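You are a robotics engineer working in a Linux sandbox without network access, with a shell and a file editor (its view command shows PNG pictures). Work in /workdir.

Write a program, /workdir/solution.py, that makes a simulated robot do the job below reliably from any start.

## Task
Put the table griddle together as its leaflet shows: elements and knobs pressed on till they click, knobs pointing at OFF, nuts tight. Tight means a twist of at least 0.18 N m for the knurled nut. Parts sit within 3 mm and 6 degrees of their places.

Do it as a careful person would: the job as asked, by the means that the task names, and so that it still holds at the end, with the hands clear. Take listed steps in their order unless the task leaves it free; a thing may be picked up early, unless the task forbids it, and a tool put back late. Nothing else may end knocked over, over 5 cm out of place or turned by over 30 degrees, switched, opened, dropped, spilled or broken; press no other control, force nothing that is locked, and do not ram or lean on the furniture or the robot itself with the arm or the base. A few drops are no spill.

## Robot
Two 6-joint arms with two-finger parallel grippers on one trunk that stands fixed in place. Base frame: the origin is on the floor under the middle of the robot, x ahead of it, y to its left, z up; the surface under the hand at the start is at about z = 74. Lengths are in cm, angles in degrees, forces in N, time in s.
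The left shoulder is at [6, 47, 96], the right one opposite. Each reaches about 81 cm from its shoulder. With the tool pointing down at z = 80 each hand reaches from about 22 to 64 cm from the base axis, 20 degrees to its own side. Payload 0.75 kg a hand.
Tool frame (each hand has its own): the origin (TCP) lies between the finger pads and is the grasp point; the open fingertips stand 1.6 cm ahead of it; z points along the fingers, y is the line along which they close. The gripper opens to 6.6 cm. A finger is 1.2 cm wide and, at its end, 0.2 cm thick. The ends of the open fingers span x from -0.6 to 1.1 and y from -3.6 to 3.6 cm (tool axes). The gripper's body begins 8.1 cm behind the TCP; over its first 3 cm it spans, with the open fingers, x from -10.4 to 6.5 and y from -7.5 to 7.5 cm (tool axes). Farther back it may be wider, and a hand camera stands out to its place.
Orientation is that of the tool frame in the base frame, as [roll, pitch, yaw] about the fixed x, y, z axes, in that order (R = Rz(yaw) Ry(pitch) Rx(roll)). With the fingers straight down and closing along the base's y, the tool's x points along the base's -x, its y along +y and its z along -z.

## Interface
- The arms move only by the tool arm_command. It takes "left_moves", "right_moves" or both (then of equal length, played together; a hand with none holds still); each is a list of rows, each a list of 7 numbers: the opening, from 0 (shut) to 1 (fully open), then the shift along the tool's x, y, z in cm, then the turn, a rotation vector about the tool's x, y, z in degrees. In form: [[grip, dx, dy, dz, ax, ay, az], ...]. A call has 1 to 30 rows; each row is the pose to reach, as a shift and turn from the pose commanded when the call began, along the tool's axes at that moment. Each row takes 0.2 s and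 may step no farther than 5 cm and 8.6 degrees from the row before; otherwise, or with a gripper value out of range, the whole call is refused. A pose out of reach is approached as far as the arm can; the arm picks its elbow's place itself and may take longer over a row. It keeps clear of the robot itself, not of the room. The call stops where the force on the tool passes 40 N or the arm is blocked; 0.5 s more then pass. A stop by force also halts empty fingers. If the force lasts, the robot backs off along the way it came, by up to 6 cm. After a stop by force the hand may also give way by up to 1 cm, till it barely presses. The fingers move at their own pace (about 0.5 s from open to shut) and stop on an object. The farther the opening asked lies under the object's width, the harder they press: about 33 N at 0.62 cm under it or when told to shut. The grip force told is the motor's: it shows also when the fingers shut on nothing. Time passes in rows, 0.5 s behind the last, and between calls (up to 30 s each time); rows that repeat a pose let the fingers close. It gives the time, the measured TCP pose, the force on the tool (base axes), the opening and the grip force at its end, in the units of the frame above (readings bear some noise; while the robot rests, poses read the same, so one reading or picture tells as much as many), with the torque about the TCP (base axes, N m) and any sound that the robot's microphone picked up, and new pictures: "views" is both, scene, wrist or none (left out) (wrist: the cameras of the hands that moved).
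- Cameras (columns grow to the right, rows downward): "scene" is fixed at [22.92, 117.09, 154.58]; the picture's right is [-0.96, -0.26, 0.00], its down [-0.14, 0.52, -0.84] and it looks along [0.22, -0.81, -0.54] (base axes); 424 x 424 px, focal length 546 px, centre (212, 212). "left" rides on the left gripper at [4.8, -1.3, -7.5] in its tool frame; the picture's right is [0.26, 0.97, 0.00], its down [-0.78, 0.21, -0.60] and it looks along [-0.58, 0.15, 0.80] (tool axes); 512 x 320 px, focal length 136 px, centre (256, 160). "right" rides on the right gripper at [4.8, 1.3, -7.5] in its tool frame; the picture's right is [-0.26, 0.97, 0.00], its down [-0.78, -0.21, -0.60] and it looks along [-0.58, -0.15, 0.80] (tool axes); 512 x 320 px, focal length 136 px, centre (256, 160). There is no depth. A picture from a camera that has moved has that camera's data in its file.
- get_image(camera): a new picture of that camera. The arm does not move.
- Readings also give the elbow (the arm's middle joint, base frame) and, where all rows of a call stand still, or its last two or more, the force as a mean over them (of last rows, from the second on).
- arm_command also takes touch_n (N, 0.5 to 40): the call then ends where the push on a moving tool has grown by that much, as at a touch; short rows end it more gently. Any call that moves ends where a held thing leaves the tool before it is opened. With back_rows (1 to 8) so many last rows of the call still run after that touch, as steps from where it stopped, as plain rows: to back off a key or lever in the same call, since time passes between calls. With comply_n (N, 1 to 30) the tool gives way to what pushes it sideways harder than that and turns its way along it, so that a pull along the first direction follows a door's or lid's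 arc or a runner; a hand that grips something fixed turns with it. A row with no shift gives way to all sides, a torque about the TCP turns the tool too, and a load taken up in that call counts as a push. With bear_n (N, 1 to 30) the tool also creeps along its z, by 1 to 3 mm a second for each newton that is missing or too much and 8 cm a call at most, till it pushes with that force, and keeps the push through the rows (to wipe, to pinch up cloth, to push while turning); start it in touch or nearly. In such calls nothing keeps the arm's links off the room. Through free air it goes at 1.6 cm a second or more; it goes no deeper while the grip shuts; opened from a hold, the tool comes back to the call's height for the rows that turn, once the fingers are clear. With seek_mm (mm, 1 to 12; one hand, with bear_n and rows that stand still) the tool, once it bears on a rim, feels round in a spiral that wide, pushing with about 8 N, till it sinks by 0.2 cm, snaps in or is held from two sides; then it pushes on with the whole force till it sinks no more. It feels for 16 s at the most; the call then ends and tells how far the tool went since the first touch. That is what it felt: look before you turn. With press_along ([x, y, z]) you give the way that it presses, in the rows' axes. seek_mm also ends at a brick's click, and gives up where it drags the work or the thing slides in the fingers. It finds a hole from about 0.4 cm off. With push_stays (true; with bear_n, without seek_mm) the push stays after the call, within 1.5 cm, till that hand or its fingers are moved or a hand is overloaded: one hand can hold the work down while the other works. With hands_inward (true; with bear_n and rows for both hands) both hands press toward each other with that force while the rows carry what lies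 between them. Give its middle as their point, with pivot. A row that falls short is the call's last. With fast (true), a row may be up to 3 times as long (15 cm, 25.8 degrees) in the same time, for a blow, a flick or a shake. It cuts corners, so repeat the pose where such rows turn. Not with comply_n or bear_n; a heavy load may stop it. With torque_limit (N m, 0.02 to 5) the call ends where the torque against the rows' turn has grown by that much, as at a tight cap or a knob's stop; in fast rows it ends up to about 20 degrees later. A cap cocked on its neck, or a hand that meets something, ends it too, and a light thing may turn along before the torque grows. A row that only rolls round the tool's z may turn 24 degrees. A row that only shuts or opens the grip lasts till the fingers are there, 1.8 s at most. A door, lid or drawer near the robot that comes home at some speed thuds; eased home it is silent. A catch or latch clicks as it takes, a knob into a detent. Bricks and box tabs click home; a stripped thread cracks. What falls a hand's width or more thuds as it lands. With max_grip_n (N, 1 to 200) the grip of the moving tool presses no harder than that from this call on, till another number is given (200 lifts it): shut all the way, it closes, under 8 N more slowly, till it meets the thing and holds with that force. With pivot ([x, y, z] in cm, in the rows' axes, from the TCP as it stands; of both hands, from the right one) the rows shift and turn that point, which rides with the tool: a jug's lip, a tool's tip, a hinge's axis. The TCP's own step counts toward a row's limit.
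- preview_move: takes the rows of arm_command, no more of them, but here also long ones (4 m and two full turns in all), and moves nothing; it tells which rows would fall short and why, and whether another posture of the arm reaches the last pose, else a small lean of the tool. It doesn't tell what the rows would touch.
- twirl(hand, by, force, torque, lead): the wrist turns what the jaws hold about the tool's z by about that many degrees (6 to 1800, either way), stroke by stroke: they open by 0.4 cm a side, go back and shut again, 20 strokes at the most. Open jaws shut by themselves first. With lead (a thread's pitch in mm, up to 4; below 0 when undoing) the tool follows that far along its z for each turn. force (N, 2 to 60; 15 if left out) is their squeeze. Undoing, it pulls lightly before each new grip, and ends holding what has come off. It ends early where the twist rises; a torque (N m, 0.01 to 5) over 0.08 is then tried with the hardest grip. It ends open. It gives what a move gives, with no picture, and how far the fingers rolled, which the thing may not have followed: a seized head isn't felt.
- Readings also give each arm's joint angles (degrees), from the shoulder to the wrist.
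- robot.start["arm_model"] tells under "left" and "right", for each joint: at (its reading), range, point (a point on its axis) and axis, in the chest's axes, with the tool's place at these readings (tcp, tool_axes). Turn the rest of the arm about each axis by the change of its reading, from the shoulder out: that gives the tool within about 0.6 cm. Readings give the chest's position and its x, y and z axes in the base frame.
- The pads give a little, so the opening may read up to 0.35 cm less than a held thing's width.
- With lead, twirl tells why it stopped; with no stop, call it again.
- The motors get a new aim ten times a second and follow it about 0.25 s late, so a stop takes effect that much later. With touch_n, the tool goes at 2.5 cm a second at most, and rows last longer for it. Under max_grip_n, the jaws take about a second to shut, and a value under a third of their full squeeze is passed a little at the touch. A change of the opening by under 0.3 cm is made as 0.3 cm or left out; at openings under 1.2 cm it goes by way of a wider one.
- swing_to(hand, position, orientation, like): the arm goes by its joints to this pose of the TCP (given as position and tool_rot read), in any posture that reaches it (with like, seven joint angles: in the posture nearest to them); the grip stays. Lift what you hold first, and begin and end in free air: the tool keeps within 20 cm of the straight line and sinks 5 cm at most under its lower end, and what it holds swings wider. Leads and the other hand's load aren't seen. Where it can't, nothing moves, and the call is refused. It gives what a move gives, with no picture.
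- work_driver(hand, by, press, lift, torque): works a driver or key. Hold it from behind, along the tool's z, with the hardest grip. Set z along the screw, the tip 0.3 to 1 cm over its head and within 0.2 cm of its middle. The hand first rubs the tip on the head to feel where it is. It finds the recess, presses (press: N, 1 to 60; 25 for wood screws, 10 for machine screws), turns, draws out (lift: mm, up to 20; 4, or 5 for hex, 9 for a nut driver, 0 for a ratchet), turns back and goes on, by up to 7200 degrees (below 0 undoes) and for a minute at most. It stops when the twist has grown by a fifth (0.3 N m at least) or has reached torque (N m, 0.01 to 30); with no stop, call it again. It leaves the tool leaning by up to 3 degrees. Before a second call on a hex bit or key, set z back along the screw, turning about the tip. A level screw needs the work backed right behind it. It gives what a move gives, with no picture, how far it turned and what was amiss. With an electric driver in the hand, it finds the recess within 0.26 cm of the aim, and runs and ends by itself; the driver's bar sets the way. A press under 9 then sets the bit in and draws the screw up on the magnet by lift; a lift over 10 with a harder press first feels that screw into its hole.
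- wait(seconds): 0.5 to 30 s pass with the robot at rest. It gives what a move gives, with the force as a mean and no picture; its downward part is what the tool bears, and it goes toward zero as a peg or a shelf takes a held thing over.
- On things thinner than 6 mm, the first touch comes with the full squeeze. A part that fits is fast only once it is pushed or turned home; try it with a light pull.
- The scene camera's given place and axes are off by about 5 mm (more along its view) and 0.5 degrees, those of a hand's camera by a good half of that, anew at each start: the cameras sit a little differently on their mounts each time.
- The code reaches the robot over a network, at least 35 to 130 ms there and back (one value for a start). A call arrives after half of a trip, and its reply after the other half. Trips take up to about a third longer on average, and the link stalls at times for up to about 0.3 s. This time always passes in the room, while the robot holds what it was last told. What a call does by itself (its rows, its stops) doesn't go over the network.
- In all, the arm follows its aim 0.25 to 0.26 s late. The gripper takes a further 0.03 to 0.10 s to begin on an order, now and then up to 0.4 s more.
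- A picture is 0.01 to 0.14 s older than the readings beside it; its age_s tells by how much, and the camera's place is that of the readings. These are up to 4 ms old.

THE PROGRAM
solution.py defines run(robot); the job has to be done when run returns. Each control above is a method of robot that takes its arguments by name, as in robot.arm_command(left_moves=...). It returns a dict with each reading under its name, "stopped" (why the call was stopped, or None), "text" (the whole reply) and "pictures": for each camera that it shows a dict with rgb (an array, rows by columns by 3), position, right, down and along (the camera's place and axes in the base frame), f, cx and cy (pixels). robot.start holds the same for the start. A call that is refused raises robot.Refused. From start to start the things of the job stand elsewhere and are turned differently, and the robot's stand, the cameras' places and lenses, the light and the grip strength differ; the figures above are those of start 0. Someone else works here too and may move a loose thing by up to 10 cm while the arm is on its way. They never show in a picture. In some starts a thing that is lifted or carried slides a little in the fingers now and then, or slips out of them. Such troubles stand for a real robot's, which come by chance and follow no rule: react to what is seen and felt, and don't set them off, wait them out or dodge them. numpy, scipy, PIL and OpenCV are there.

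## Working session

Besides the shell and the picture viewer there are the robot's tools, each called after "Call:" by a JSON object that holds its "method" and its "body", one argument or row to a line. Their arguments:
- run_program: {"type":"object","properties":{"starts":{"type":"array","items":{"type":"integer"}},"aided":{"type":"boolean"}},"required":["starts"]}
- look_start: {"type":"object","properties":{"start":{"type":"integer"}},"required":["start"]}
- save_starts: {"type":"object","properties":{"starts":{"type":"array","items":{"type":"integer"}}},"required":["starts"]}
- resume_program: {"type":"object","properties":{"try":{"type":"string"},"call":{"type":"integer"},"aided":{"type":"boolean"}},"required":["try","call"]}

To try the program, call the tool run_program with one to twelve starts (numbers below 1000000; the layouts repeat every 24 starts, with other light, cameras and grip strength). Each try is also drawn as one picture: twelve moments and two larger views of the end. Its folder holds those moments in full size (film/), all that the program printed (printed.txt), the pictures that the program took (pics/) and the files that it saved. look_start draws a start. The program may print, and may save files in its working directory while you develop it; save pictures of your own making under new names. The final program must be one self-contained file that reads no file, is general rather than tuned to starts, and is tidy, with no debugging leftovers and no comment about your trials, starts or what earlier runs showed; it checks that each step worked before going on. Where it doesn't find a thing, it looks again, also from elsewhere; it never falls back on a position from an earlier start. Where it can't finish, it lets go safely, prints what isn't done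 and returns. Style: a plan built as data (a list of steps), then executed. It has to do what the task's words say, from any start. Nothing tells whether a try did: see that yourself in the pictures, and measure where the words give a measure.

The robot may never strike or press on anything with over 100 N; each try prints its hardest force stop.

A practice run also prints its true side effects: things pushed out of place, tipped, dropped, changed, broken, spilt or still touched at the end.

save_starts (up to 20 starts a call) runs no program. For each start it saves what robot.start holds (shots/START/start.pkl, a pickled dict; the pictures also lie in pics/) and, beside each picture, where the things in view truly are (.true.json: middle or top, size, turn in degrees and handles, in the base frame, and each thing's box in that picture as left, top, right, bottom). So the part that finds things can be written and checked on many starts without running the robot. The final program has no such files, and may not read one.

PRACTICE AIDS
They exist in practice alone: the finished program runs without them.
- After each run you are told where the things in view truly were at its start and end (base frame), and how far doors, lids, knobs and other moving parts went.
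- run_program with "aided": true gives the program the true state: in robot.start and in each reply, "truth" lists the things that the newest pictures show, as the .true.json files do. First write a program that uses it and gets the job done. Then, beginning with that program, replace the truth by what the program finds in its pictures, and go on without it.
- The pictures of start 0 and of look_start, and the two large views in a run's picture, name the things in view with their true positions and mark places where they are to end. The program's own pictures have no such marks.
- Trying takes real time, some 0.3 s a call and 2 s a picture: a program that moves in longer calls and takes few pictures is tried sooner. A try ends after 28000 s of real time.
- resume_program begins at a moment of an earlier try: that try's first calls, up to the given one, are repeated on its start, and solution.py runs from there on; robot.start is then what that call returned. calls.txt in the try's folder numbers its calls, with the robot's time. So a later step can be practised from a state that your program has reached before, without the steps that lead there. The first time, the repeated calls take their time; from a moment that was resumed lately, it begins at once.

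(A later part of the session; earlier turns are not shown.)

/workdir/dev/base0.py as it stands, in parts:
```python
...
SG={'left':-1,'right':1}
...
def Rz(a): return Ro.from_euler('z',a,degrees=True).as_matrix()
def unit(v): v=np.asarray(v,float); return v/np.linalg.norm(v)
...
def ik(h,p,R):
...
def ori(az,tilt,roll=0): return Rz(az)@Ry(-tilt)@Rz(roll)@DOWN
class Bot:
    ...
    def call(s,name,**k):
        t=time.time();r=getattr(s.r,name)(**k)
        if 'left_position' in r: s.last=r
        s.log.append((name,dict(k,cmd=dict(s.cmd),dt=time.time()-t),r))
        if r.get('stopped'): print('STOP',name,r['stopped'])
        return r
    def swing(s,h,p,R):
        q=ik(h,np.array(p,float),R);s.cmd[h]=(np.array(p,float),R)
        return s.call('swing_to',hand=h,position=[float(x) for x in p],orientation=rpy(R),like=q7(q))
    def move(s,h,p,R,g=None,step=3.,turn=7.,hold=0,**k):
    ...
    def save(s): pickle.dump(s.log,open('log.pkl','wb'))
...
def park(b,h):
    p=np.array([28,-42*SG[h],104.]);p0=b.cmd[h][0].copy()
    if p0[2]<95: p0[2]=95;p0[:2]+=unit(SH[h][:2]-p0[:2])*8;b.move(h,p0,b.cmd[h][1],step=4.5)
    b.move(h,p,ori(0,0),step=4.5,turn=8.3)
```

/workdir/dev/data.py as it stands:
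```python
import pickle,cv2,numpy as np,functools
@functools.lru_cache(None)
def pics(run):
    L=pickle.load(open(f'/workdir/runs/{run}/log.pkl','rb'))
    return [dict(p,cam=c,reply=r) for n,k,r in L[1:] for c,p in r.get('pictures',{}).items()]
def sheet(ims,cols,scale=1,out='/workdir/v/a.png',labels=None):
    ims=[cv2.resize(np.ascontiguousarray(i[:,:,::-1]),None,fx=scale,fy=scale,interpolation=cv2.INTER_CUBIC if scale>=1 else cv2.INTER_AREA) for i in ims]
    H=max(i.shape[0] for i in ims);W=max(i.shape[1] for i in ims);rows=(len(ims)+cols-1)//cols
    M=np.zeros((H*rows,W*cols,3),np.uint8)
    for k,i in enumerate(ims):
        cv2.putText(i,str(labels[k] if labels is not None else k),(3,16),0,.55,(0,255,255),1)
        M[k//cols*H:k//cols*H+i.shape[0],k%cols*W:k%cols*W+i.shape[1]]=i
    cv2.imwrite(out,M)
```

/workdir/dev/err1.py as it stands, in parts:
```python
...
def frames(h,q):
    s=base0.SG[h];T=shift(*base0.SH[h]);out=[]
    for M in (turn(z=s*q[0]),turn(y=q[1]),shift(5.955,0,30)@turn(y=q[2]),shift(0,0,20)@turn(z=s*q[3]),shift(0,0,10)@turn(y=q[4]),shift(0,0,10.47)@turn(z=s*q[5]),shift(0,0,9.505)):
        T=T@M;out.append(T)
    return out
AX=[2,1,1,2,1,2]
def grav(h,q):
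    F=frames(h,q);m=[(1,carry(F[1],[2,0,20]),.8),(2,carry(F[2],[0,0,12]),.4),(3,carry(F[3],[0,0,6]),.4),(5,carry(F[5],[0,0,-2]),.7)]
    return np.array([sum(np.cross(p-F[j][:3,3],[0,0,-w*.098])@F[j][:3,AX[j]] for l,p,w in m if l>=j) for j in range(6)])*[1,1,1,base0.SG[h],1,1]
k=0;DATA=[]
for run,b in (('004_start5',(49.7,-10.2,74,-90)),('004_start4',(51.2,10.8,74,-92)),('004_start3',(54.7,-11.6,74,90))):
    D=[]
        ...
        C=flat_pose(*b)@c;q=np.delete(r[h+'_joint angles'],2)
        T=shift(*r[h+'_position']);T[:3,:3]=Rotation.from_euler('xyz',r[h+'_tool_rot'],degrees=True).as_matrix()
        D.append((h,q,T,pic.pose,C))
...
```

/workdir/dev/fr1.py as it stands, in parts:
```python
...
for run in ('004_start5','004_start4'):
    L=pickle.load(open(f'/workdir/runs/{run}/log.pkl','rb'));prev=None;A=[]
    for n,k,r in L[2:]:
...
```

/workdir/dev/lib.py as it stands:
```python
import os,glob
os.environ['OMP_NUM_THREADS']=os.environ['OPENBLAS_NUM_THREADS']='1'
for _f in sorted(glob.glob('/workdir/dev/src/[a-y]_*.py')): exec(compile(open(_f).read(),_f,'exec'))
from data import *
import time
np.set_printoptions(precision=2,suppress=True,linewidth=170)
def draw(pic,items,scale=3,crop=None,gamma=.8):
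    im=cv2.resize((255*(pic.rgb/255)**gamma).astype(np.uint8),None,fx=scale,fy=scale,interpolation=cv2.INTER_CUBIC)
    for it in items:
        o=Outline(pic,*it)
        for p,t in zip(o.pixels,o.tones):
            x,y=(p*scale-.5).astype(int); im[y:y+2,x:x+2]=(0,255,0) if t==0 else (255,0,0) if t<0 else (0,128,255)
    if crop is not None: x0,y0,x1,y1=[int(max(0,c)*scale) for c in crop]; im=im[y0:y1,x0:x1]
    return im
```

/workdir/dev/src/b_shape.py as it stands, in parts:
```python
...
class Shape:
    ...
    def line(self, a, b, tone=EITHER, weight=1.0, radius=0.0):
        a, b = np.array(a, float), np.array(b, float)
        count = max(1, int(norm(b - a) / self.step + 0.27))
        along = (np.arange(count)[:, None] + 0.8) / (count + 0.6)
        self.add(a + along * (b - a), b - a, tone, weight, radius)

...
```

```bash
cd /workdir; cp dev/base0.py solution.py; cat >> solution.py <<'E'
def both(b,PL,PR,g,n,**k):
    mv={}
    for h,(p,R) in (('left',PL),('right',PR)):
        p0,R0=b.cmd[h];d=R0.T@(p-p0);w=Ro.from_matrix(R0.T@R).as_rotvec(degrees=True)
        mv[h+'_moves']=[[g,*map(float,d*(i+1)/n),*map(float,w*(i+1)/n)] for i in range(n)];b.cmd[h]=(np.array(p),R);b.g[h]=g
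    return b.call('arm_command',**mv,**k)
def run(robot):
    b=Bot(robot);T=robot.start['truth'];base=[t for t in T if 'base' in t['name']][0]
    c=np.array(base['centre']);which={-6.2:20,-5.2:16,5.9:11,1.0:18}[c[1]]
    A=lambda *x:np.array(x,float)
    try:
        both(b,(A(50,25,112),ori(0,70)),(A(50,-25,112),ori(0,70)),1,14)
        for g in (1,.8,.6,.4,.2,0): both(b,b.cmd['left'],b.cmd['right'],g,3,views='wrist')
        if which in (20,16):
            B=Rz(base['yaw']);P=[c+B@[k*13.35,-1.2,2.9] for k in (-1,1)];R=ori(base['yaw']+90,18);up=A(0,0,5)
            both(b,(P[0]+2*up,R),(P[1]+2*up,R),.55,14)
            both(b,(P[0],R),(P[1],R),.55,10,views='wrist')
            both(b,(P[0],R),(P[1],R),0,4,views='wrist')
            for i in range(1,5 if which==20 else 3):
                d=A(-3.5*i,0,0);r=both(b,(P[0]+d,R),(P[1]+d,R),0,7,views='both')
                print(r['left_position'],r['left_contact_force'],r['right_position'],r['right_contact_force'],r['left_grip_width'],r['right_grip_width'],r['truth'][0])
            both(b,b.cmd['left'],b.cmd['right'],.55,3)
            both(b,(P[0]+d+2*up,R),(P[1]+d+2*up,R),.55,5)
            if which==16:
                for roll in (0,90,-90):
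                    both(b,(A(40,2,100),ori(roll-60 if 0 else roll,0)),(A(37,-12,104),ori(80,80)),1,25,views='wrist')
        else:
            park(b,'left');h='right';p=A(40,-6,85);R=ori(0,0)
            b.move(h,p+[0,0,5],R,g=0,step=4.5,turn=8.3);b.move(h,p,R)
            rad=unit([34,41,0]);tan=A(-rad[1],rad[0],0);z=A(0,0,1)
            if which==11:
                for d,n in ((-z*.1,15),(z*.1,30),(-z*.2,14),(rad*.1,15),(-rad*.1,20),(tan*.05,14),(-tan*.05,16)):
                    for i in range(n): p=p+d;b.move(h,p,R)
                for i in range(3): b.call('wait',seconds=1.)
            else:
                p=A(48.5,-3.8,84);R=ori(40,8);b.move(h,p,R);p=p-z*1.5;b.move(h,p,R)
                for i in range(12): p=p-z*.25;b.move(h,p,R,hold=2)
                for d,n in ((rad*.15,5),(-rad*.15,10),(rad*.15,5),(tan*.15,5),(-tan*.15,8)):
                    for i in range(n): p=p+d;b.move(h,p,R)
                for i in range(10): p=p+z*.5;b.move(h,p,R)
                for tn in (2,5,10):
                    b.swing(h,A(48.5,-3.8,85),R)
                    r=b.move(h,A(48.5,-3.8,79),R,step=.3,touch_n=tn)
                    b.call('arm_command',right_moves=[[0,0,0,0,0,0,0]]*3)
                    if tn==10:
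                        b.call('arm_command',right_moves=[[0,0,0,0,0,0,0]]*15,bear_n=15)
                        b.call('arm_command',right_moves=[[0,0,0,0,0,0,0]]*3)
                        b.call('arm_command',right_moves=[[0,0,0,0,0,0,0]]*3,bear_n=10,seek_mm=4)
                        b.call('arm_command',right_moves=[[0,0,0,0,0,0,0]]*3)
                    b.call('arm_command',right_moves=[[0,0,0,-3,0,0,0]]*3)
    finally: b.save()
E
```

```text
(no output)
```

Call:
{"method": "run_program", "body": {
  "starts": [20,16,11,18],
  "aided": true
}}

```text
start 20: the program ran to its end; ended at 30 s after 16 calls; force stops 0; side effects: none; picture: runs/005_start20/film.png
truly, at the start (base frame, cm): griddle base middle [56.1, -6.2, 77.5], turned -99.0 degrees; long splash guard middle [53.3, -41.9, 77.7], turned -4.0 degrees; grease cup middle [34.8, -20.2, 75.4], turned -52.0 degrees; ceramic rest middle [59.6, -30.9, 74.6], turned -82.0 degrees; ribbed plate middle [38.8, 22.0, 75.3], turned -91.0 degrees; lock pin middle [30.8, -7.8, 75.5], turned 122.0 degrees; side handle middle [41.1, 33.8, 74.7], turned 58.0 degrees; short splash guard middle [45.4, -44.5, 77.7], turned -4.0 degrees; ceramic rest middle [66.7, -36.0, 74.6], turned -167.0 degrees; flat plate middle [55.2, 22.6, 75.3], turned -89.0 degrees; lock pin middle [32.3, 9.8, 75.5], turned -4.0 degrees; side handle middle [75.6, 29.2, 74.7], turned -97.0 degrees; short splash guard middle [60.8, -45.7, 77.7], turned -4.0 degrees; heating element middle [38.5, -31.4, 74.7], turned -89.0 degrees; knurled nut middle [55.9, 35.7, 74.6], turned 120.0 degrees; heating element middle [51.9, -31.2, 74.7], turned -90.0 degrees
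truly, at the end (base frame, cm): griddle base middle [50.2, -3.4, 77.5], turned -80.0 degrees; long splash guard middle [53.3, -41.9, 77.7], turned -4.0 degrees; grease cup middle [34.8, -20.2, 75.4], turned -52.0 degrees; ceramic rest middle [59.6, -30.9, 74.6], turned -82.0 degrees; ribbed plate middle [38.8, 22.0, 75.3], turned -91.0 degrees; lock pin middle [30.8, -7.8, 75.5], turned 122.0 degrees; side handle middle [41.1, 33.8, 74.7], turned 58.0 degrees; short splash guard middle [45.4, -44.5, 77.7], turned -4.0 degrees; ceramic rest middle [66.7, -36.0, 74.6], turned -167.0 degrees; flat plate middle [55.2, 22.6, 75.3], turned -89.0 degrees; lock pin middle [32.3, 9.8, 75.5], turned -4.0 degrees; side handle middle [75.6, 29.2, 74.7], turned -97.0 degrees; short splash guard middle [60.8, -45.7, 77.7], turned -4.0 degrees; heating element middle [38.5, -31.4, 74.7], turned -89.0 degrees; knurled nut middle [55.9, 35.7, 74.6], turned 120.0 degrees; heating element middle [51.9, -31.2, 74.7], turned -90.0 degrees
[54.92, 7.87, 80.97] [19.2, -13.8, 0.2] [50.76, -19.45, 81.16] [13.5, 5.6, 4.4] 1.52 0.0 {'name': 'griddle base', 'centre': [55.1, -5.6, 77.5], 'size': [35.2, 19.7, 7.0], 'yaw': -95.0, 'tilt': 0, 'foot_top_z': [74.0, 81.0]}
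[52.02, 8.48, 80.95] [20.2, -12.3, -0.4] [47.25, -19.46, 81.5] [8.2, 3.1, 7.9] 1.52 0.0 {'name': 'griddle base', 'centre': [53.1, -5.0, 77.5], 'size': [35.2, 19.7, 7.0], 'yaw': -92.0, 'tilt': 0, 'foot_top_z': [74.0, 81.0]}
[49.32, 9.12, 80.91] [19.0, -9.8, 0.3] [43.9, -19.64, 81.51] [7.0, 1.2, 9.2] 1.64 0.0 {'name': 'griddle base', 'centre': [51.7, -4.1, 77.5], 'size': [35.2, 19.7, 7.0], 'yaw': -87.0, 'tilt': 0, 'foot_top_z': [74.0, 81.0]}
[46.63, 9.55, 80.99] [19.3, -7.4, 0.9] [38.91, -19.32, 79.9] [3.9, 3.7, -3.4] 1.76 0.0 {'name': 'griddle base', 'centre': [50.3, -3.4, 77.5], 'size': [35.2, 19.7, 7.0], 'yaw': -81.0, 'tilt': 0, 'foot_top_z': [74.0, 81.0]}

start 16: the program ran to its end; ended at 42 s after 17 calls; force stops 0; side effects: none; picture: runs/005_start16/film.png
truly, at the start (base frame, cm): griddle base middle [54.6, -5.2, 77.5], turned -90.0 degrees; long splash guard middle [46.8, -41.0, 77.7], turned 2.0 degrees; grease cup middle [41.0, -18.2, 75.4], turned -87.0 degrees; ceramic rest middle [68.9, -21.6, 74.6], turned 98.0 degrees; ribbed plate middle [39.5, 22.0, 75.3], turned 104.0 degrees; lock pin middle [35.3, 9.5, 75.5], turned -38.0 degrees; side handle middle [37.0, 34.3, 74.7], turned -86.0 degrees; short splash guard middle [39.2, -44.5, 77.7], turned 2.0 degrees; ceramic rest middle [69.1, -31.2, 74.6], turned -166.0 degrees; flat plate middle [54.8, 22.0, 75.3], turned -89.0 degrees; lock pin middle [37.3, -4.1, 75.5], turned -119.0 degrees; side handle middle [48.6, 33.4, 74.7], turned -92.0 degrees; short splash guard middle [54.6, -43.9, 77.7], turned 2.0 degrees; heating element middle [37.4, -29.7, 74.7], turned -83.0 degrees; knurled nut middle [62.0, 33.4, 74.6], turned 119.0 degrees; heating element middle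 [50.1, -30.1, 74.7], turned -164.0 degrees
truly, at the end (base frame, cm): griddle base middle [49.1, -5.0, 77.5], turned -91.0 degrees; long splash guard middle [46.8, -41.0, 77.7], turned 2.0 degrees; grease cup middle [37.4, -18.0, 75.4], turned -91.0 degrees; ceramic rest middle [68.9, -21.6, 74.6], turned 98.0 degrees; ribbed plate middle [39.5, 22.0, 75.3], turned 104.0 degrees; lock pin middle [35.3, 9.5, 75.5], turned -38.0 degrees; side handle middle [37.0, 34.3, 74.7], turned -86.0 degrees; short splash guard middle [39.2, -44.5, 77.7], turned 2.0 degrees; ceramic rest middle [69.1, -31.2, 74.6], turned -166.0 degrees; flat plate middle [54.8, 22.0, 75.3], turned -89.0 degrees; lock pin middle [37.3, -4.1, 75.5], turned -119.0 degrees; side handle middle [48.6, 33.4, 74.7], turned -92.0 degrees; short splash guard middle [54.6, -43.9, 77.7], turned 2.0 degrees; heating element middle [37.4, -29.7, 74.7], turned -83.0 degrees; knurled nut middle [62.0, 33.4, 74.6], turned 119.0 degrees; heating element middle [50.1, -30.1, 74.7], turned -164.0 degrees
[51.27, 8.35, 80.85] [14.2, -10.8, 3.8] [51.45, -19.16, 80.69] [15.4, 7.0, 0.2] 1.49 1.49 {'name': 'griddle base', 'centre': [52.5, -5.1, 77.5], 'size': [35.2, 19.7, 7.0], 'yaw': -90.0, 'tilt': 0, 'foot_top_z': [74.0, 81.0]}
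[47.93, 8.42, 80.8] [13.1, -9.1, 3.8] [47.98, -19.13, 80.71] [16.0, 8.4, -0.9] 1.49 1.51 {'name': 'griddle base', 'centre': [49.1, -5.0, 77.5], 'size': [35.2, 19.7, 7.0], 'yaw': -91.0, 'tilt': 0, 'foot_top_z': [74.0, 81.0]}

start 11: the program ran to its end; ended at 119 s after 137 calls; force stops 0; side effects: none; picture: runs/005_start11/film.png
truly, at the start (base frame, cm): griddle base middle [58.3, 5.9, 77.5], turned -89.0 degrees; long splash guard middle [50.5, -30.8, 77.7], turned 0.0 degrees; grease cup middle [31.9, -16.7, 75.4], turned 168.0 degrees; ceramic rest middle [32.4, -32.6, 74.6], turned -104.0 degrees; ribbed plate middle [36.4, 30.3, 75.3], turned -93.0 degrees; lock pin middle [39.2, 0.4, 75.5], turned 67.0 degrees; side handle middle [37.3, 43.7, 74.7], turned -109.0 degrees; short splash guard middle [42.8, -34.0, 77.7], turned 0.0 degrees; ceramic rest middle [44.1, -1.8, 74.6], turned -73.0 degrees; flat plate middle [55.4, 32.1, 75.3], turned -90.0 degrees; lock pin middle [40.5, 18.1, 75.5], turned -42.0 degrees; side handle middle [54.0, 45.3, 74.7], turned -86.0 degrees; short splash guard middle [58.2, -34.0, 77.7], turned 0.0 degrees; heating element middle [42.7, -19.9, 74.7], turned 63.0 degrees; knurled nut middle [74.2, 42.6, 74.6], turned -118.0 degrees; heating element middle [60.7, -20.1, 74.7], turned -53.0 degrees
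truly, at the end (base frame, cm): griddle base middle [58.3, 5.9, 77.5], turned -89.0 degrees; long splash guard middle [50.5, -30.8, 77.7], turned 0.0 degrees; grease cup middle [31.9, -16.7, 75.4], turned 168.0 degrees; ceramic rest middle [32.4, -32.6, 74.6], turned -104.0 degrees; ribbed plate middle [36.4, 30.3, 75.3], turned -93.0 degrees; lock pin middle [39.2, 0.4, 75.5], turned 67.0 degrees; side handle middle [37.3, 43.7, 74.7], turned -109.0 degrees; short splash guard middle [42.8, -34.0, 77.7], turned 0.0 degrees; ceramic rest middle [44.1, -1.8, 74.6], turned -73.0 degrees; flat plate middle [55.4, 32.1, 75.3], turned -90.0 degrees; lock pin middle [40.5, 18.1, 75.5], turned -42.0 degrees; side handle middle [54.0, 45.3, 74.7], turned -86.0 degrees; short splash guard middle [58.2, -34.0, 77.7], turned 0.0 degrees; heating element middle [42.7, -19.9, 74.7], turned 63.0 degrees; knurled nut middle [74.2, 42.6, 74.6], turned -118.0 degrees; heating element middle [60.7, -20.1, 74.7], turned -53.0 degrees

start 18: the program ran to its end; ended at 110 s after 83 calls; force stops 0; side effects: none; picture: runs/005_start18/film.png
truly, at the start (base frame, cm): griddle base middle [55.4, 1.0, 77.5], turned -91.0 degrees; long splash guard middle [45.4, -34.3, 77.7], turned 0.0 degrees; grease cup middle [39.4, 7.8, 75.4], turned -100.0 degrees; ceramic rest middle [68.1, -34.1, 74.6], turned -165.0 degrees; ribbed plate middle [39.4, 27.2, 75.3], turned -82.0 degrees; lock pin middle [28.8, 20.9, 75.5], turned -101.0 degrees; side handle middle [36.9, 38.3, 74.7], turned -83.0 degrees; short splash guard middle [37.7, -37.5, 77.7], turned 0.0 degrees; ceramic rest middle [67.0, -20.0, 74.6], turned -3.0 degrees; flat plate middle [54.8, 27.0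, 75.3], turned -89.0 degrees; lock pin middle [37.6, -12.5, 75.5], turned 67.0 degrees; side handle middle [59.9, 38.4, 74.7], turned -89.0 degrees; short splash guard middle [53.1, -37.6, 77.7], turned 0.0 degrees; heating element middle [38.4, -23.1, 74.7], turned -83.0 degrees; knurled nut middle [69.7, 40.4, 74.6], turned -9.0 degrees; heating element middle [52.4, -24.2, 74.7], turned -77.0 degrees
truly, at the end (base frame, cm): griddle base middle [55.4, 1.0, 77.5], turned -91.0 degrees; long splash guard middle [45.4, -34.3, 77.7], turned 0.0 degrees; grease cup middle [39.4, 7.8, 75.4], turned -100.0 degrees; ceramic rest middle [68.1, -34.1, 74.6], turned -165.0 degrees; ribbed plate middle [39.4, 27.2, 75.3], turned -82.0 degrees; lock pin middle [28.8, 20.9, 75.5], turned -101.0 degrees; side handle middle [36.9, 38.3, 74.7], turned -83.0 degrees; short splash guard middle [37.7, -37.5, 77.7], turned 0.0 degrees; ceramic rest middle [67.0, -20.0, 74.6], turned -3.0 degrees; flat plate middle [54.8, 27.0, 75.3], turned -89.0 degrees; side handle middle [59.9, 38.4, 74.7], turned -89.0 degrees; heating element middle [38.4, -23.1, 74.7], turned -83.0 degrees; knurled nut middle [69.7, 40.4, 74.6], turned -9.0 degrees; heating element middle [52.4, -24.2, 74.7], turned -77.0 degrees; knurled nut middle [64.8, 30.8, 74.6], turned 92.0 degrees; control knob middle [39.7, 15.8, 75.2], turned 87.0 degrees
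STOP arm_command stopped in row 13 (right hand): the force on the tool changed by as much as was asked; the commanded pose now lies on the row's line, as far along as the tool got
STOP arm_command stopped in row 13 (right hand): the force on the tool changed by as much as was asked; the commanded pose now lies on the row's line, as far along as the tool got
STOP arm_command stopped in row 14 (right hand): the force on the tool changed by as much as was asked; the commanded pose now lies on the row's line, as far along as the tool got
```

```bash
cd /workdir/dev; cat > fr2.py <<'E'
from base0 import *
L=pickle.load(open(f'/workdir/runs/005_start20/log.pkl','rb'))
for n,k,r in L[9:12]: print(r['right_position'],k['cmd']['right'][0],r['right_grip_width'],r['right_gripper_force'],r['right_contact_force'])
L=pickle.load(open(f'/workdir/runs/005_start11/log.pkl','rb'))
print([(r['left_grip_width'],r['right_grip_width']) for n,k,r in L[1:9]])
rad=unit([34,41,0]);M=np.array([rad,[-rad[1],rad[0],0],[0,0,1]]);p0=np.array([40,-6,85])
C=np.array([M@(k['cmd']['right'][0]-p0) for n,k,r in L[10:]]);X=np.array([M@(r['right_position']-p0) for n,k,r in L[10:]]);F=np.array([M@r['right_contact_force'] for n,k,r in L[10:]])
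import cv2
im=np.full((900,1400,3),255,np.uint8)
for a in range(3):
    y0=150+300*a
    for v in np.arange(-1.5,1.6,.5): cv2.line(im,(0,int(y0-v*90)),(1400,int(y0-v*90)),(220,220,220))
    for D,col,s in ((C,(255,0,0),90),(X,(0,0,255),90),(F,(0,160,0),9)):
        pts=np.array([(10+i*10.5,y0-v*s) for i,v in enumerate(D[:,a])]).astype(np.int32);cv2.polylines(im,[pts],False,col)
        for p in pts: cv2.circle(im,tuple(map(int,p)),2,col,-1)
cv2.imwrite('/workdir/v/a.png',im)
L=pickle.load(open(f'/workdir/runs/005_start18/log.pkl','rb'));p0=np.array([48.5,-3.8,81.5])
for i,(n,k,r) in enumerate(L[11:]):
    if i<14 or i%2 or i>55: print(i,n[:5],M@(k['cmd']['right'][0]-p0),M@(r['right_position']-p0),(M@r['right_contact_force']).round(0),r['clock'],{a:b for a,b in k.items() if a in('touch_n','bear_n','seek_mm')})
    if 'bear_n' in k or k.get('touch_n')==10: print([l for l in r['text'].split('\n') if not l.startswith(('left_','right_','chest','clock'))])
E
python3 fr2.py
```

```text
[53.14, -18.84, 81.39] [ 52.83 -19.2   80.4 ] 3.63 0.9 [-1.2, 0.6, 8.0]
[53.4, -19.36, 81.41] [ 52.83 -19.2   80.4 ] 0.0 24.5 [-2.6, -2.3, 9.5]
[50.76, -19.45, 81.16] [ 49.33 -19.2   80.4 ] 0.0 24.3 [13.5, 5.6, 4.4]
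[(6.6, 6.6), (6.6, 6.6), (5.3, 5.3), (4.0, 4.0), (2.6, 2.6), (1.3, 1.3), (0.0, 0.0), (0.0, 0.0)]
0 arm_c [0.  0.  2.5] [-0.01  0.08  2.63] [-10.   2.   0.] 19.2 {}
1 arm_c [0. 0. 1.] [0.18 0.08 1.53] [ 1. -0.  2.] 19.9 {}
2 arm_c [0.   0.   0.75] [0.09 0.06 1.07] [-4.  0.  1.] 21.1 {}
3 arm_c [0.  0.  0.5] [0.17 0.08 0.96] [1. 0. 2.] 22.3 {}
4 arm_c [0.   0.   0.25] [0.13 0.08 0.62] [-3.  1.  1.] 23.5 {}
5 arm_c [0. 0. 0.] [0.12 0.09 0.36] [-4.  1.  1.] 24.6 {}
6 arm_c [ 0.    0.   -0.25] [0.25 0.07 0.32] [1. 1. 2.] 25.8 {}
7 arm_c [ 0.   0.  -0.5] [ 0.23  0.07 -0.01] [-1.  0.  2.] 27.0 {}
8 arm_c [ 0.    0.   -0.75] [ 0.23  0.07 -0.21] [-1. -0.  6.] 28.2 {}
9 arm_c [ 0.  0. -1.] [ 0.27  0.07 -0.21] [-4.  0.  8.] 29.3 {}
10 arm_c [ 0.    0.   -1.25] [ 0.38  0.07 -0.21] [-1.  1. 11.] 30.5 {}
11 arm_c [ 0.   0.  -1.5] [ 0.44  0.07 -0.21] [-6. -0. 10.] 31.7 {}
12 arm_c [ 0.    0.   -1.75] [ 0.53  0.05 -0.2 ] [-5.  0. 14.] 32.9 {}
13 arm_c [ 0.  0. -2.] [ 0.61  0.03 -0.21] [-3. -0. 16.] 34.0 {}
15 arm_c [ 0.3  0.  -2. ] [ 0.9   0.01 -0.21] [-13.   2.  14.] 35.6 {}
17 arm_c [ 0.6  0.  -2. ] [ 1.18 -0.01 -0.22] [-14.   2.  15.] 37.1 {}
19 arm_c [ 0.6  0.  -2. ] [ 1.31 -0.   -0.24] [ 1.  0. 16.] 38.7 {}
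21 arm_c [ 0.3  0.  -2. ] [ 1.28  0.01 -0.23] [ 7. -1. 14.] 40.2 {}
23 arm_c [ 0.  0. -2.] [ 1.24  0.03 -0.22] [13. -0. 11.] 41.8 {}
25 arm_c [-0.3 -0.  -2. ] [ 0.91  0.04 -0.21] [13. -1. 11.] 43.3 {}
27 arm_c [-0.6 -0.  -2. ] [ 0.62  0.06 -0.22] [13. -1. 12.] 44.9 {}
29 arm_c [-0.6 -0.  -2. ] [ 0.54  0.07 -0.24] [ 1.  1. 10.] 46.4 {}
31 arm_c [-0.3 -0.  -2. ] [ 0.56  0.06 -0.24] [-6. -0. 12.] 48.1 {}
33 arm_c [ 0.  0. -2.] [ 0.57  0.06 -0.2 ] [-11.   1.  14.] 49.6 {}
35 arm_c [ 0.   0.3 -2. ] [ 0.59  0.06 -0.2 ] [-9.  0. 14.] 51.2 {}
37 arm_c [ 0.   0.6 -2. ] [ 0.58  0.05 -0.21] [ 0. -1. 17.] 52.7 {}
39 arm_c [ 0.   0.6 -2. ] [ 0.59  0.05 -0.21] [-2. -1. 17.] 54.3 {}
41 arm_c [ 0.   0.3 -2. ] [ 0.6   0.06 -0.2 ] [-10.   1.  14.] 55.8 {}
43 arm_c [ 0.  0. -2.] [ 0.64  0.06 -0.2 ] [-13.   1.  14.] 57.4 {}
45 arm_c [-0.  -0.3 -2. ] [ 0.64  0.06 -0.2 ] [-12.   2.  14.] 59.0 {}
47 arm_c [-0.   -0.45 -1.5 ] [ 0.67  0.04 -0.24] [-3.  1. 12.] 60.6 {}
49 arm_c [-0.   -0.45 -0.5 ] [ 0.38 -0.01 -0.21] [-6.  1.  2.] 62.2 {}
51 arm_c [-0.   -0.45  0.5 ] [-0.01 -0.23 -0.15] [-6. -0. -1.] 63.8 {}
53 arm_c [-0.   -0.45  1.5 ] [-0.23 -0.22  0.02] [-1.  0. -3.] 65.3 {}
55 arm_c [-0.   -0.45  2.5 ] [-0.32 -0.18  0.47] [ 1. -0. -3.] 66.8 {}
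56 arm_c [-0.   -0.45  3.  ] [-0.28 -0.22  1.05] [ 2. -0. -4.] 67.6 {}
57 swing [0.  0.  3.5] [-0.59 -0.13  0.93] [12. -1. -1.] 68.4 {}
58 arm_c [ 0.   0.  -2.5] [-0.26 -0.1  -0.22] [ 1. -0.  1.] 71.6 {'touch_n': 2}
59 arm_c [ 0.   0.  -2.5] [-0.3  -0.09 -0.22] [0. 0. 1.] 72.8 {}
60 arm_c [ 0.   0.  -2.5] [-1.08 -0.03  1.36] [ 5.  0. -3.] 73.9 {}
61 swing [0.  0.  3.5] [-0.45 -0.07  2.28] [-8.  1. -0.] 74.8 {}
62 arm_c [ 0.   0.  -2.5] [-0.26 -0.07 -0.22] [0. 1. 4.] 78.0 {'touch_n': 5}
63 arm_c [ 0.   0.  -2.5] [-0.56 -0.03 -0.22] [-7. -0.  0.] 79.2 {}
64 arm_c [ 0.   0.  -2.5] [-1.12 -0.01  1.47] [ 5.  0. -3.] 80.3 {}
65 swing [0.  0.  3.5] [-0.43 -0.05  2.46] [-8.  1. -0.] 81.2 {}
66 arm_c [ 0.   0.  -2.5] [-0.13 -0.07 -0.21] [ 3. -0.  2.] 84.5 {'touch_n': 10}
["right joints allow a turn about the tool's z of: [170.0, -180.0]", "stopped in row 14 (right hand): the force on the tool changed by as much as was asked; the commanded pose now lies on the row's line, as far along as the tool got"]
67 arm_c [ 0.   0.  -2.5] [-0.14 -0.06 -0.21] [ 5. -0.  2.] 85.7 {}
68 arm_c [ 0.   0.  -2.5] [ 0.53 -0.12 -0.21] [-11.   2.  15.] 89.2 {'bear_n': 15}
["right joints allow a turn about the tool's z of: [170.0, -180.0]"]
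69 arm_c [ 0.   0.  -2.5] [ 0.54 -0.12 -0.21] [-10.   1.  14.] 90.4 {}
70 arm_c [ 0.   0.  -2.5] [ 0.09 -0.21 -0.22] [-9.  1. 12.] 107.2 {'bear_n': 10, 'seek_mm': 4}
["right joints allow a turn about the tool's z of: [170.0, -180.0]", 'the right tool went since the first touch: [-0.2, -0.38, 0.0]']
71 arm_c [ 0.   0.  -2.5] [ 0.09 -0.21 -0.22] [-12.   1.  11.] 108.4 {}
72 arm_c [ 0.   0.  -2.5] [-0.9  -0.14 -0.16] [11. -0. -3.] 109.5 {}
```

View /workdir/v/a.png

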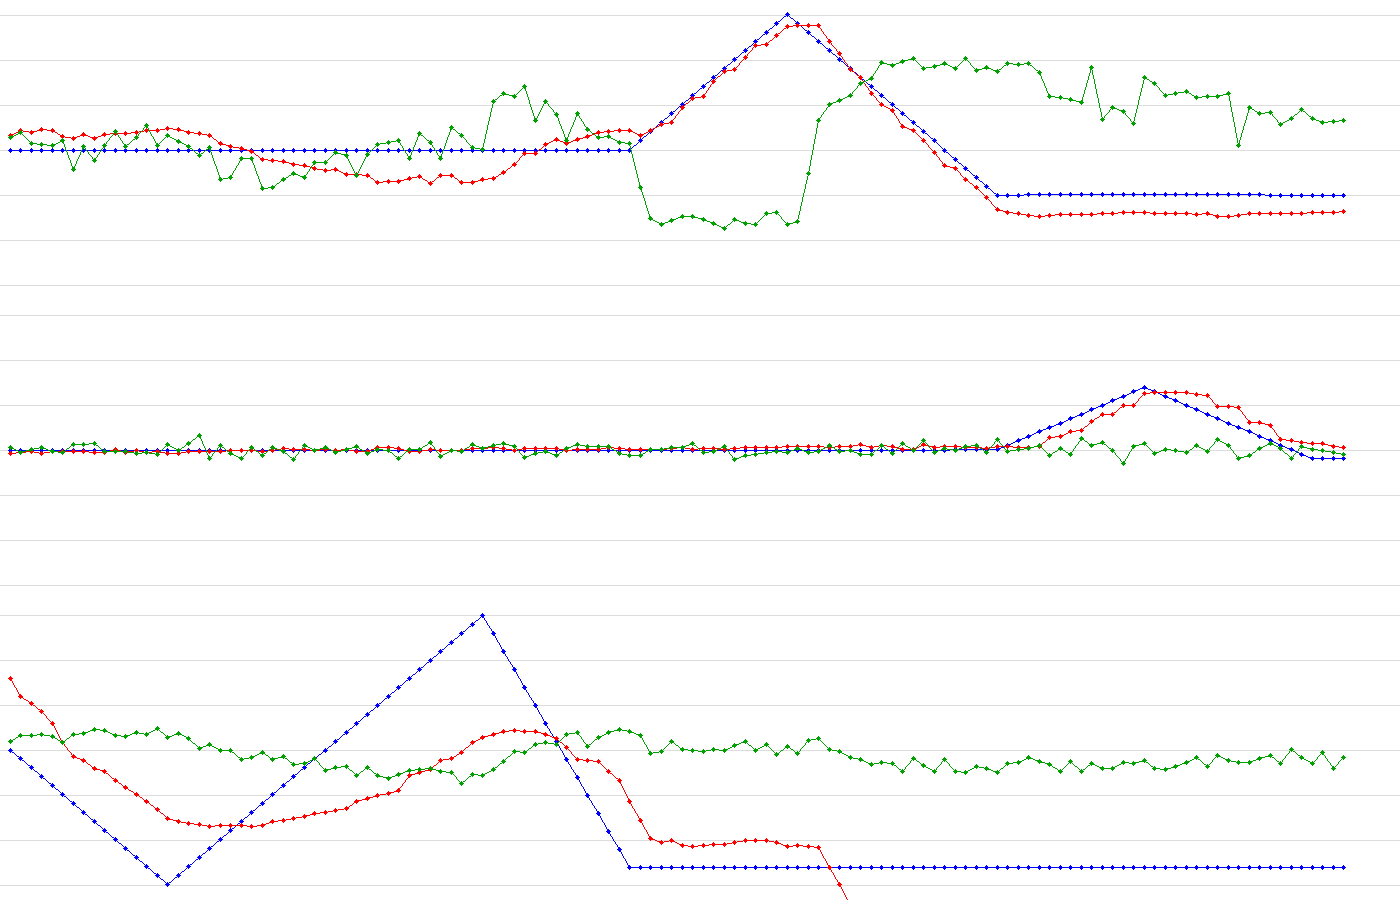

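```bash
cd /workdir/dev; cat > fr3.py <<'E'
from err1 import *
import base0
im=np.full((1000,1800,3),255,np.uint8)
cols=[(255,0,0),(0,0,255),(0,160,0),(0,0,0),(200,0,200),(0,160,200)]
for col,(run,h,a,b) in zip(cols,(('005_start11','right',9,None),('005_start18','right',9,68),('004_start5','right',2,None),('004_start4','left',2,None),('004_start0','right',1,None),('004_start0','left',2,32))):
    L=pickle.load(open(f'/workdir/runs/{run}/log.pkl','rb'))[a:b];R=[]
    for n,k,r in L:
        if h+'_moves' not in k: continue
        qc=base0.ik(h,*k['cmd'][h]);q=base0.ik(h,np.array(r[h+'_position']),Rotation.from_euler('xyz',r[h+'_tool_rot'],degrees=True).as_matrix())
        F=frames(h,q);f=np.array(r[h+'_contact_force']);m=np.array(r[h+'_moment'])
        tau=np.array([(np.cross(F[6][:3,3]-F[j][:3,3],f)/100+m)@F[j][:3,AX[j]]*(base0.SG[h] if AX[j]==2 else 1) for j in range(6)])
        R.append((qc,q,tau,grav(h,q)))
    qc,q,tau,G=np.array(R).transpose(1,0,2);e=q-qc;dq=np.diff(q,axis=0,prepend=q[:1]);ok=qc[:,2]>42
    print(run,h)
    for j in range(6):
        A=np.c_[tau[:,j],G[:,j]][ok];c=np.linalg.lstsq(A,e[ok,j],rcond=1e-4)[0];print(j,'deg/Nm,sag',c.round(3)*1,'res',(A@c-e[ok,j]).std().round(3),'tau+',tau[dq[:,j]>.08,j].mean().round(2),'tau-',tau[dq[:,j]<-.08,j].mean().round(2))
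        ox,oy=j*300+150,250;ts=[100,20,35,300,300,800][j]
        cv2.line(im,(ox-140,oy),(ox+140,oy),(200,200,200));cv2.line(im,(ox,0),(ox,500),(200,200,200));cv2.line(im,(ox-140,750),(ox+140,750),(200,200,200))
        for i in range(len(q)):
            cv2.circle(im,(int(ox+tau[i,j]*ts),int(oy-e[i,j]*90)),2,col,-1 if ok[i] else 1)
            if abs(dq[i,j])>.08 and ok[i] and '18' not in run: cv2.putText(im,'+' if dq[i,j]>0 else 'o',(int(ox-20+50*np.log10(abs(dq[i,j]))),int(753-e[i,j]*120)),0,.35,col)
cv2.imwrite('/workdir/v/a.png',im)
E
python3 fr3.py 2>/dev/null
```

```text
005_start11 right
0 deg/Nm,sag [-0.03  0.  ] res 0.072 tau+ -0.03 tau- 0.08
1 deg/Nm,sag [0.26 0.04] res 0.701 tau+ 0.15 tau- 0.17
2 deg/Nm,sag [0.22 0.01] res 0.272 tau+ -1.35 tau- 1.46
3 deg/Nm,sag [   0.   -110.03] res 0.005 tau+ 0.01 tau- -0.05
4 deg/Nm,sag [-0.24 20.77] res 0.15 tau+ 0.57 tau- -0.88
5 deg/Nm,sag [0.05 0.  ] res 0.099 tau+ -0.02 tau- 0.02
005_start18 right
0 deg/Nm,sag [0.3 0. ] res 0.182 tau+ nan tau- 0.18
1 deg/Nm,sag [0.15 0.07] res 0.526 tau+ -4.4 tau- -8.0
2 deg/Nm,sag [ 0.22 -0.36] res 0.32 tau+ -4.12 tau- -0.79
3 deg/Nm,sag [ 0.03 48.57] res 0.116 tau+ 0.06 tau- 0.05
4 deg/Nm,sag [ 0.17 10.19] res 0.396 tau+ 1.11 tau- -0.87
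5 deg/Nm,sag [ 2.13 -0.  ] res 0.13 tau+ 0.0 tau- -0.0
004_start5 right
0 deg/Nm,sag [0.05 0.  ] res 0.124 tau+ 0.14 tau- 0.12
1 deg/Nm,sag [-1.35  0.12] res 0.66 tau+ 0.72 tau- -0.04
2 deg/Nm,sag [ 0.21 -0.01] res 0.249 tau+ -1.84 tau- 1.89
3 deg/Nm,sag [  -0.05 -111.91] res 0.026 tau+ -0.0 tau- 0.06
4 deg/Nm,sag [  0.01 -27.47] res 0.18 tau+ 1.19 tau- -0.84
5 deg/Nm,sag [5.22 0.  ] res 0.24 tau+ -0.01 tau- -0.0
004_start4 left
0 deg/Nm,sag [-0.02  0.  ] res 0.145 tau+ -0.01 tau- -0.09
1 deg/Nm,sag [-1.31  0.13] res 0.615 tau+ 0.54 tau- -0.12
2 deg/Nm,sag [ 0.18 -0.06] res 0.34 tau+ -1.9 tau- 1.36
3 deg/Nm,sag [  -0.01 -108.22] res 0.024 tau+ -0.01 tau- 0.01
4 deg/Nm,sag [  0.08 -39.71] res 0.23 tau+ 0.59 tau- -0.74
5 deg/Nm,sag [1.98 0.  ] res 0.192 tau+ -0.01 tau- 0.01
004_start0 right
0 deg/Nm,sag [0.17 0.  ] res 0.227 tau+ -0.01 tau- 0.05
1 deg/Nm,sag [-0.76  0.09] res 0.681 tau+ 0.64 tau- 0.19
2 deg/Nm,sag [ 0.26 -0.  ] res 0.193 tau+ -1.41 tau- 1.77
3 deg/Nm,sag [   0.86 -206.79] res 1.31 tau+ 0.0 tau- 0.03
4 deg/Nm,sag [-0.1   1.03] res 0.273 tau+ 0.9 tau- -0.57
5 deg/Nm,sag [-1.05 -0.  ] res 1.263 tau+ 0.01 tau- -0.0
004_start0 left
0 deg/Nm,sag [0.09 0.  ] res 0.174 tau+ -0.03 tau- 0.02
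1 deg/Nm,sag [-0.27  0.08] res 0.842 tau+ 0.33 tau- 0.28
2 deg/Nm,sag [ 0.26 -0.03] res 0.239 tau+ -1.39 tau- 1.46
3 deg/Nm,sag [  -1.85 -229.38] res 1.745 tau+ 0.01 tau- 0.0
4 deg/Nm,sag [-0.14  1.21] res 0.28 tau+ 0.88 tau- -0.77
5 deg/Nm,sag [15.64  0.  ] res 1.66 tau+ -0.0 tau- 0.0
```

View /workdir/v/a.png

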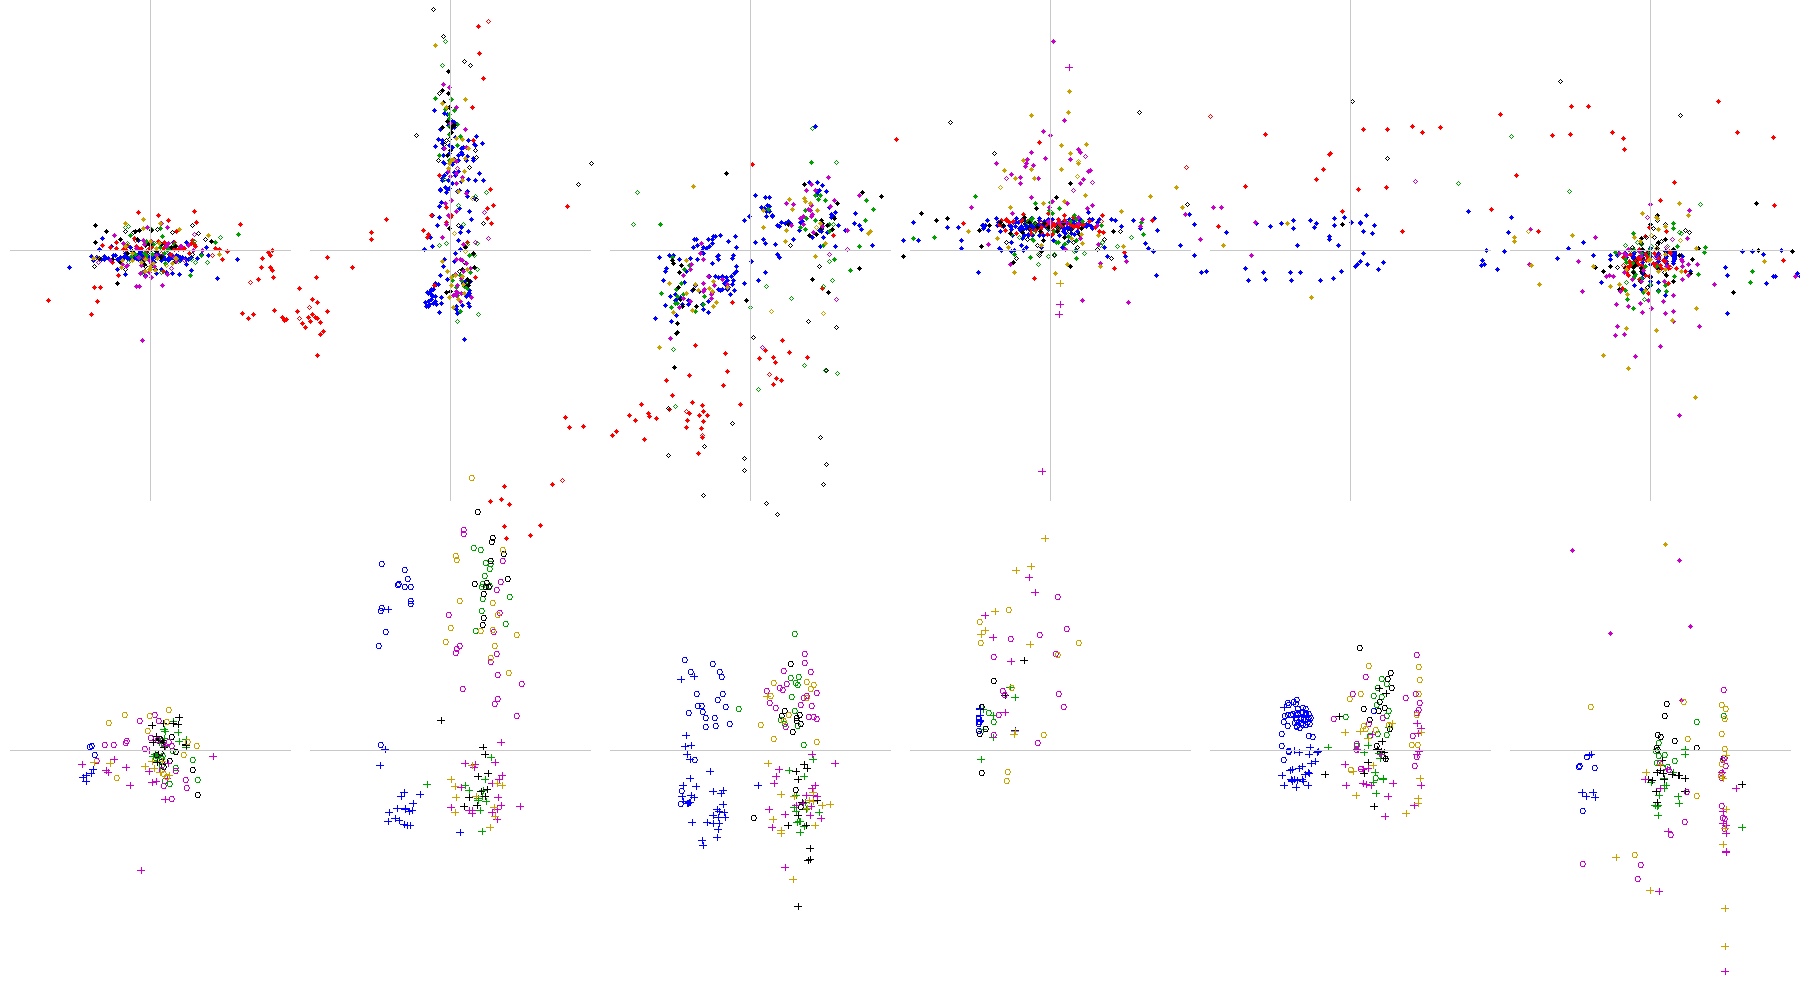

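```bash
cd /workdir/dev; python3 -c "
from data import *
P=pics('005_start16');R=[p['rgb'] for p in P if p['cam']=='right'];print(len(R))
g=lambda i:(255*(i/255.)**.55).astype(np.uint8)
sheet([g(R[i]) for i in (-3,-2,-1,0,3,5)],3,1.3)"
```

```text
13
```

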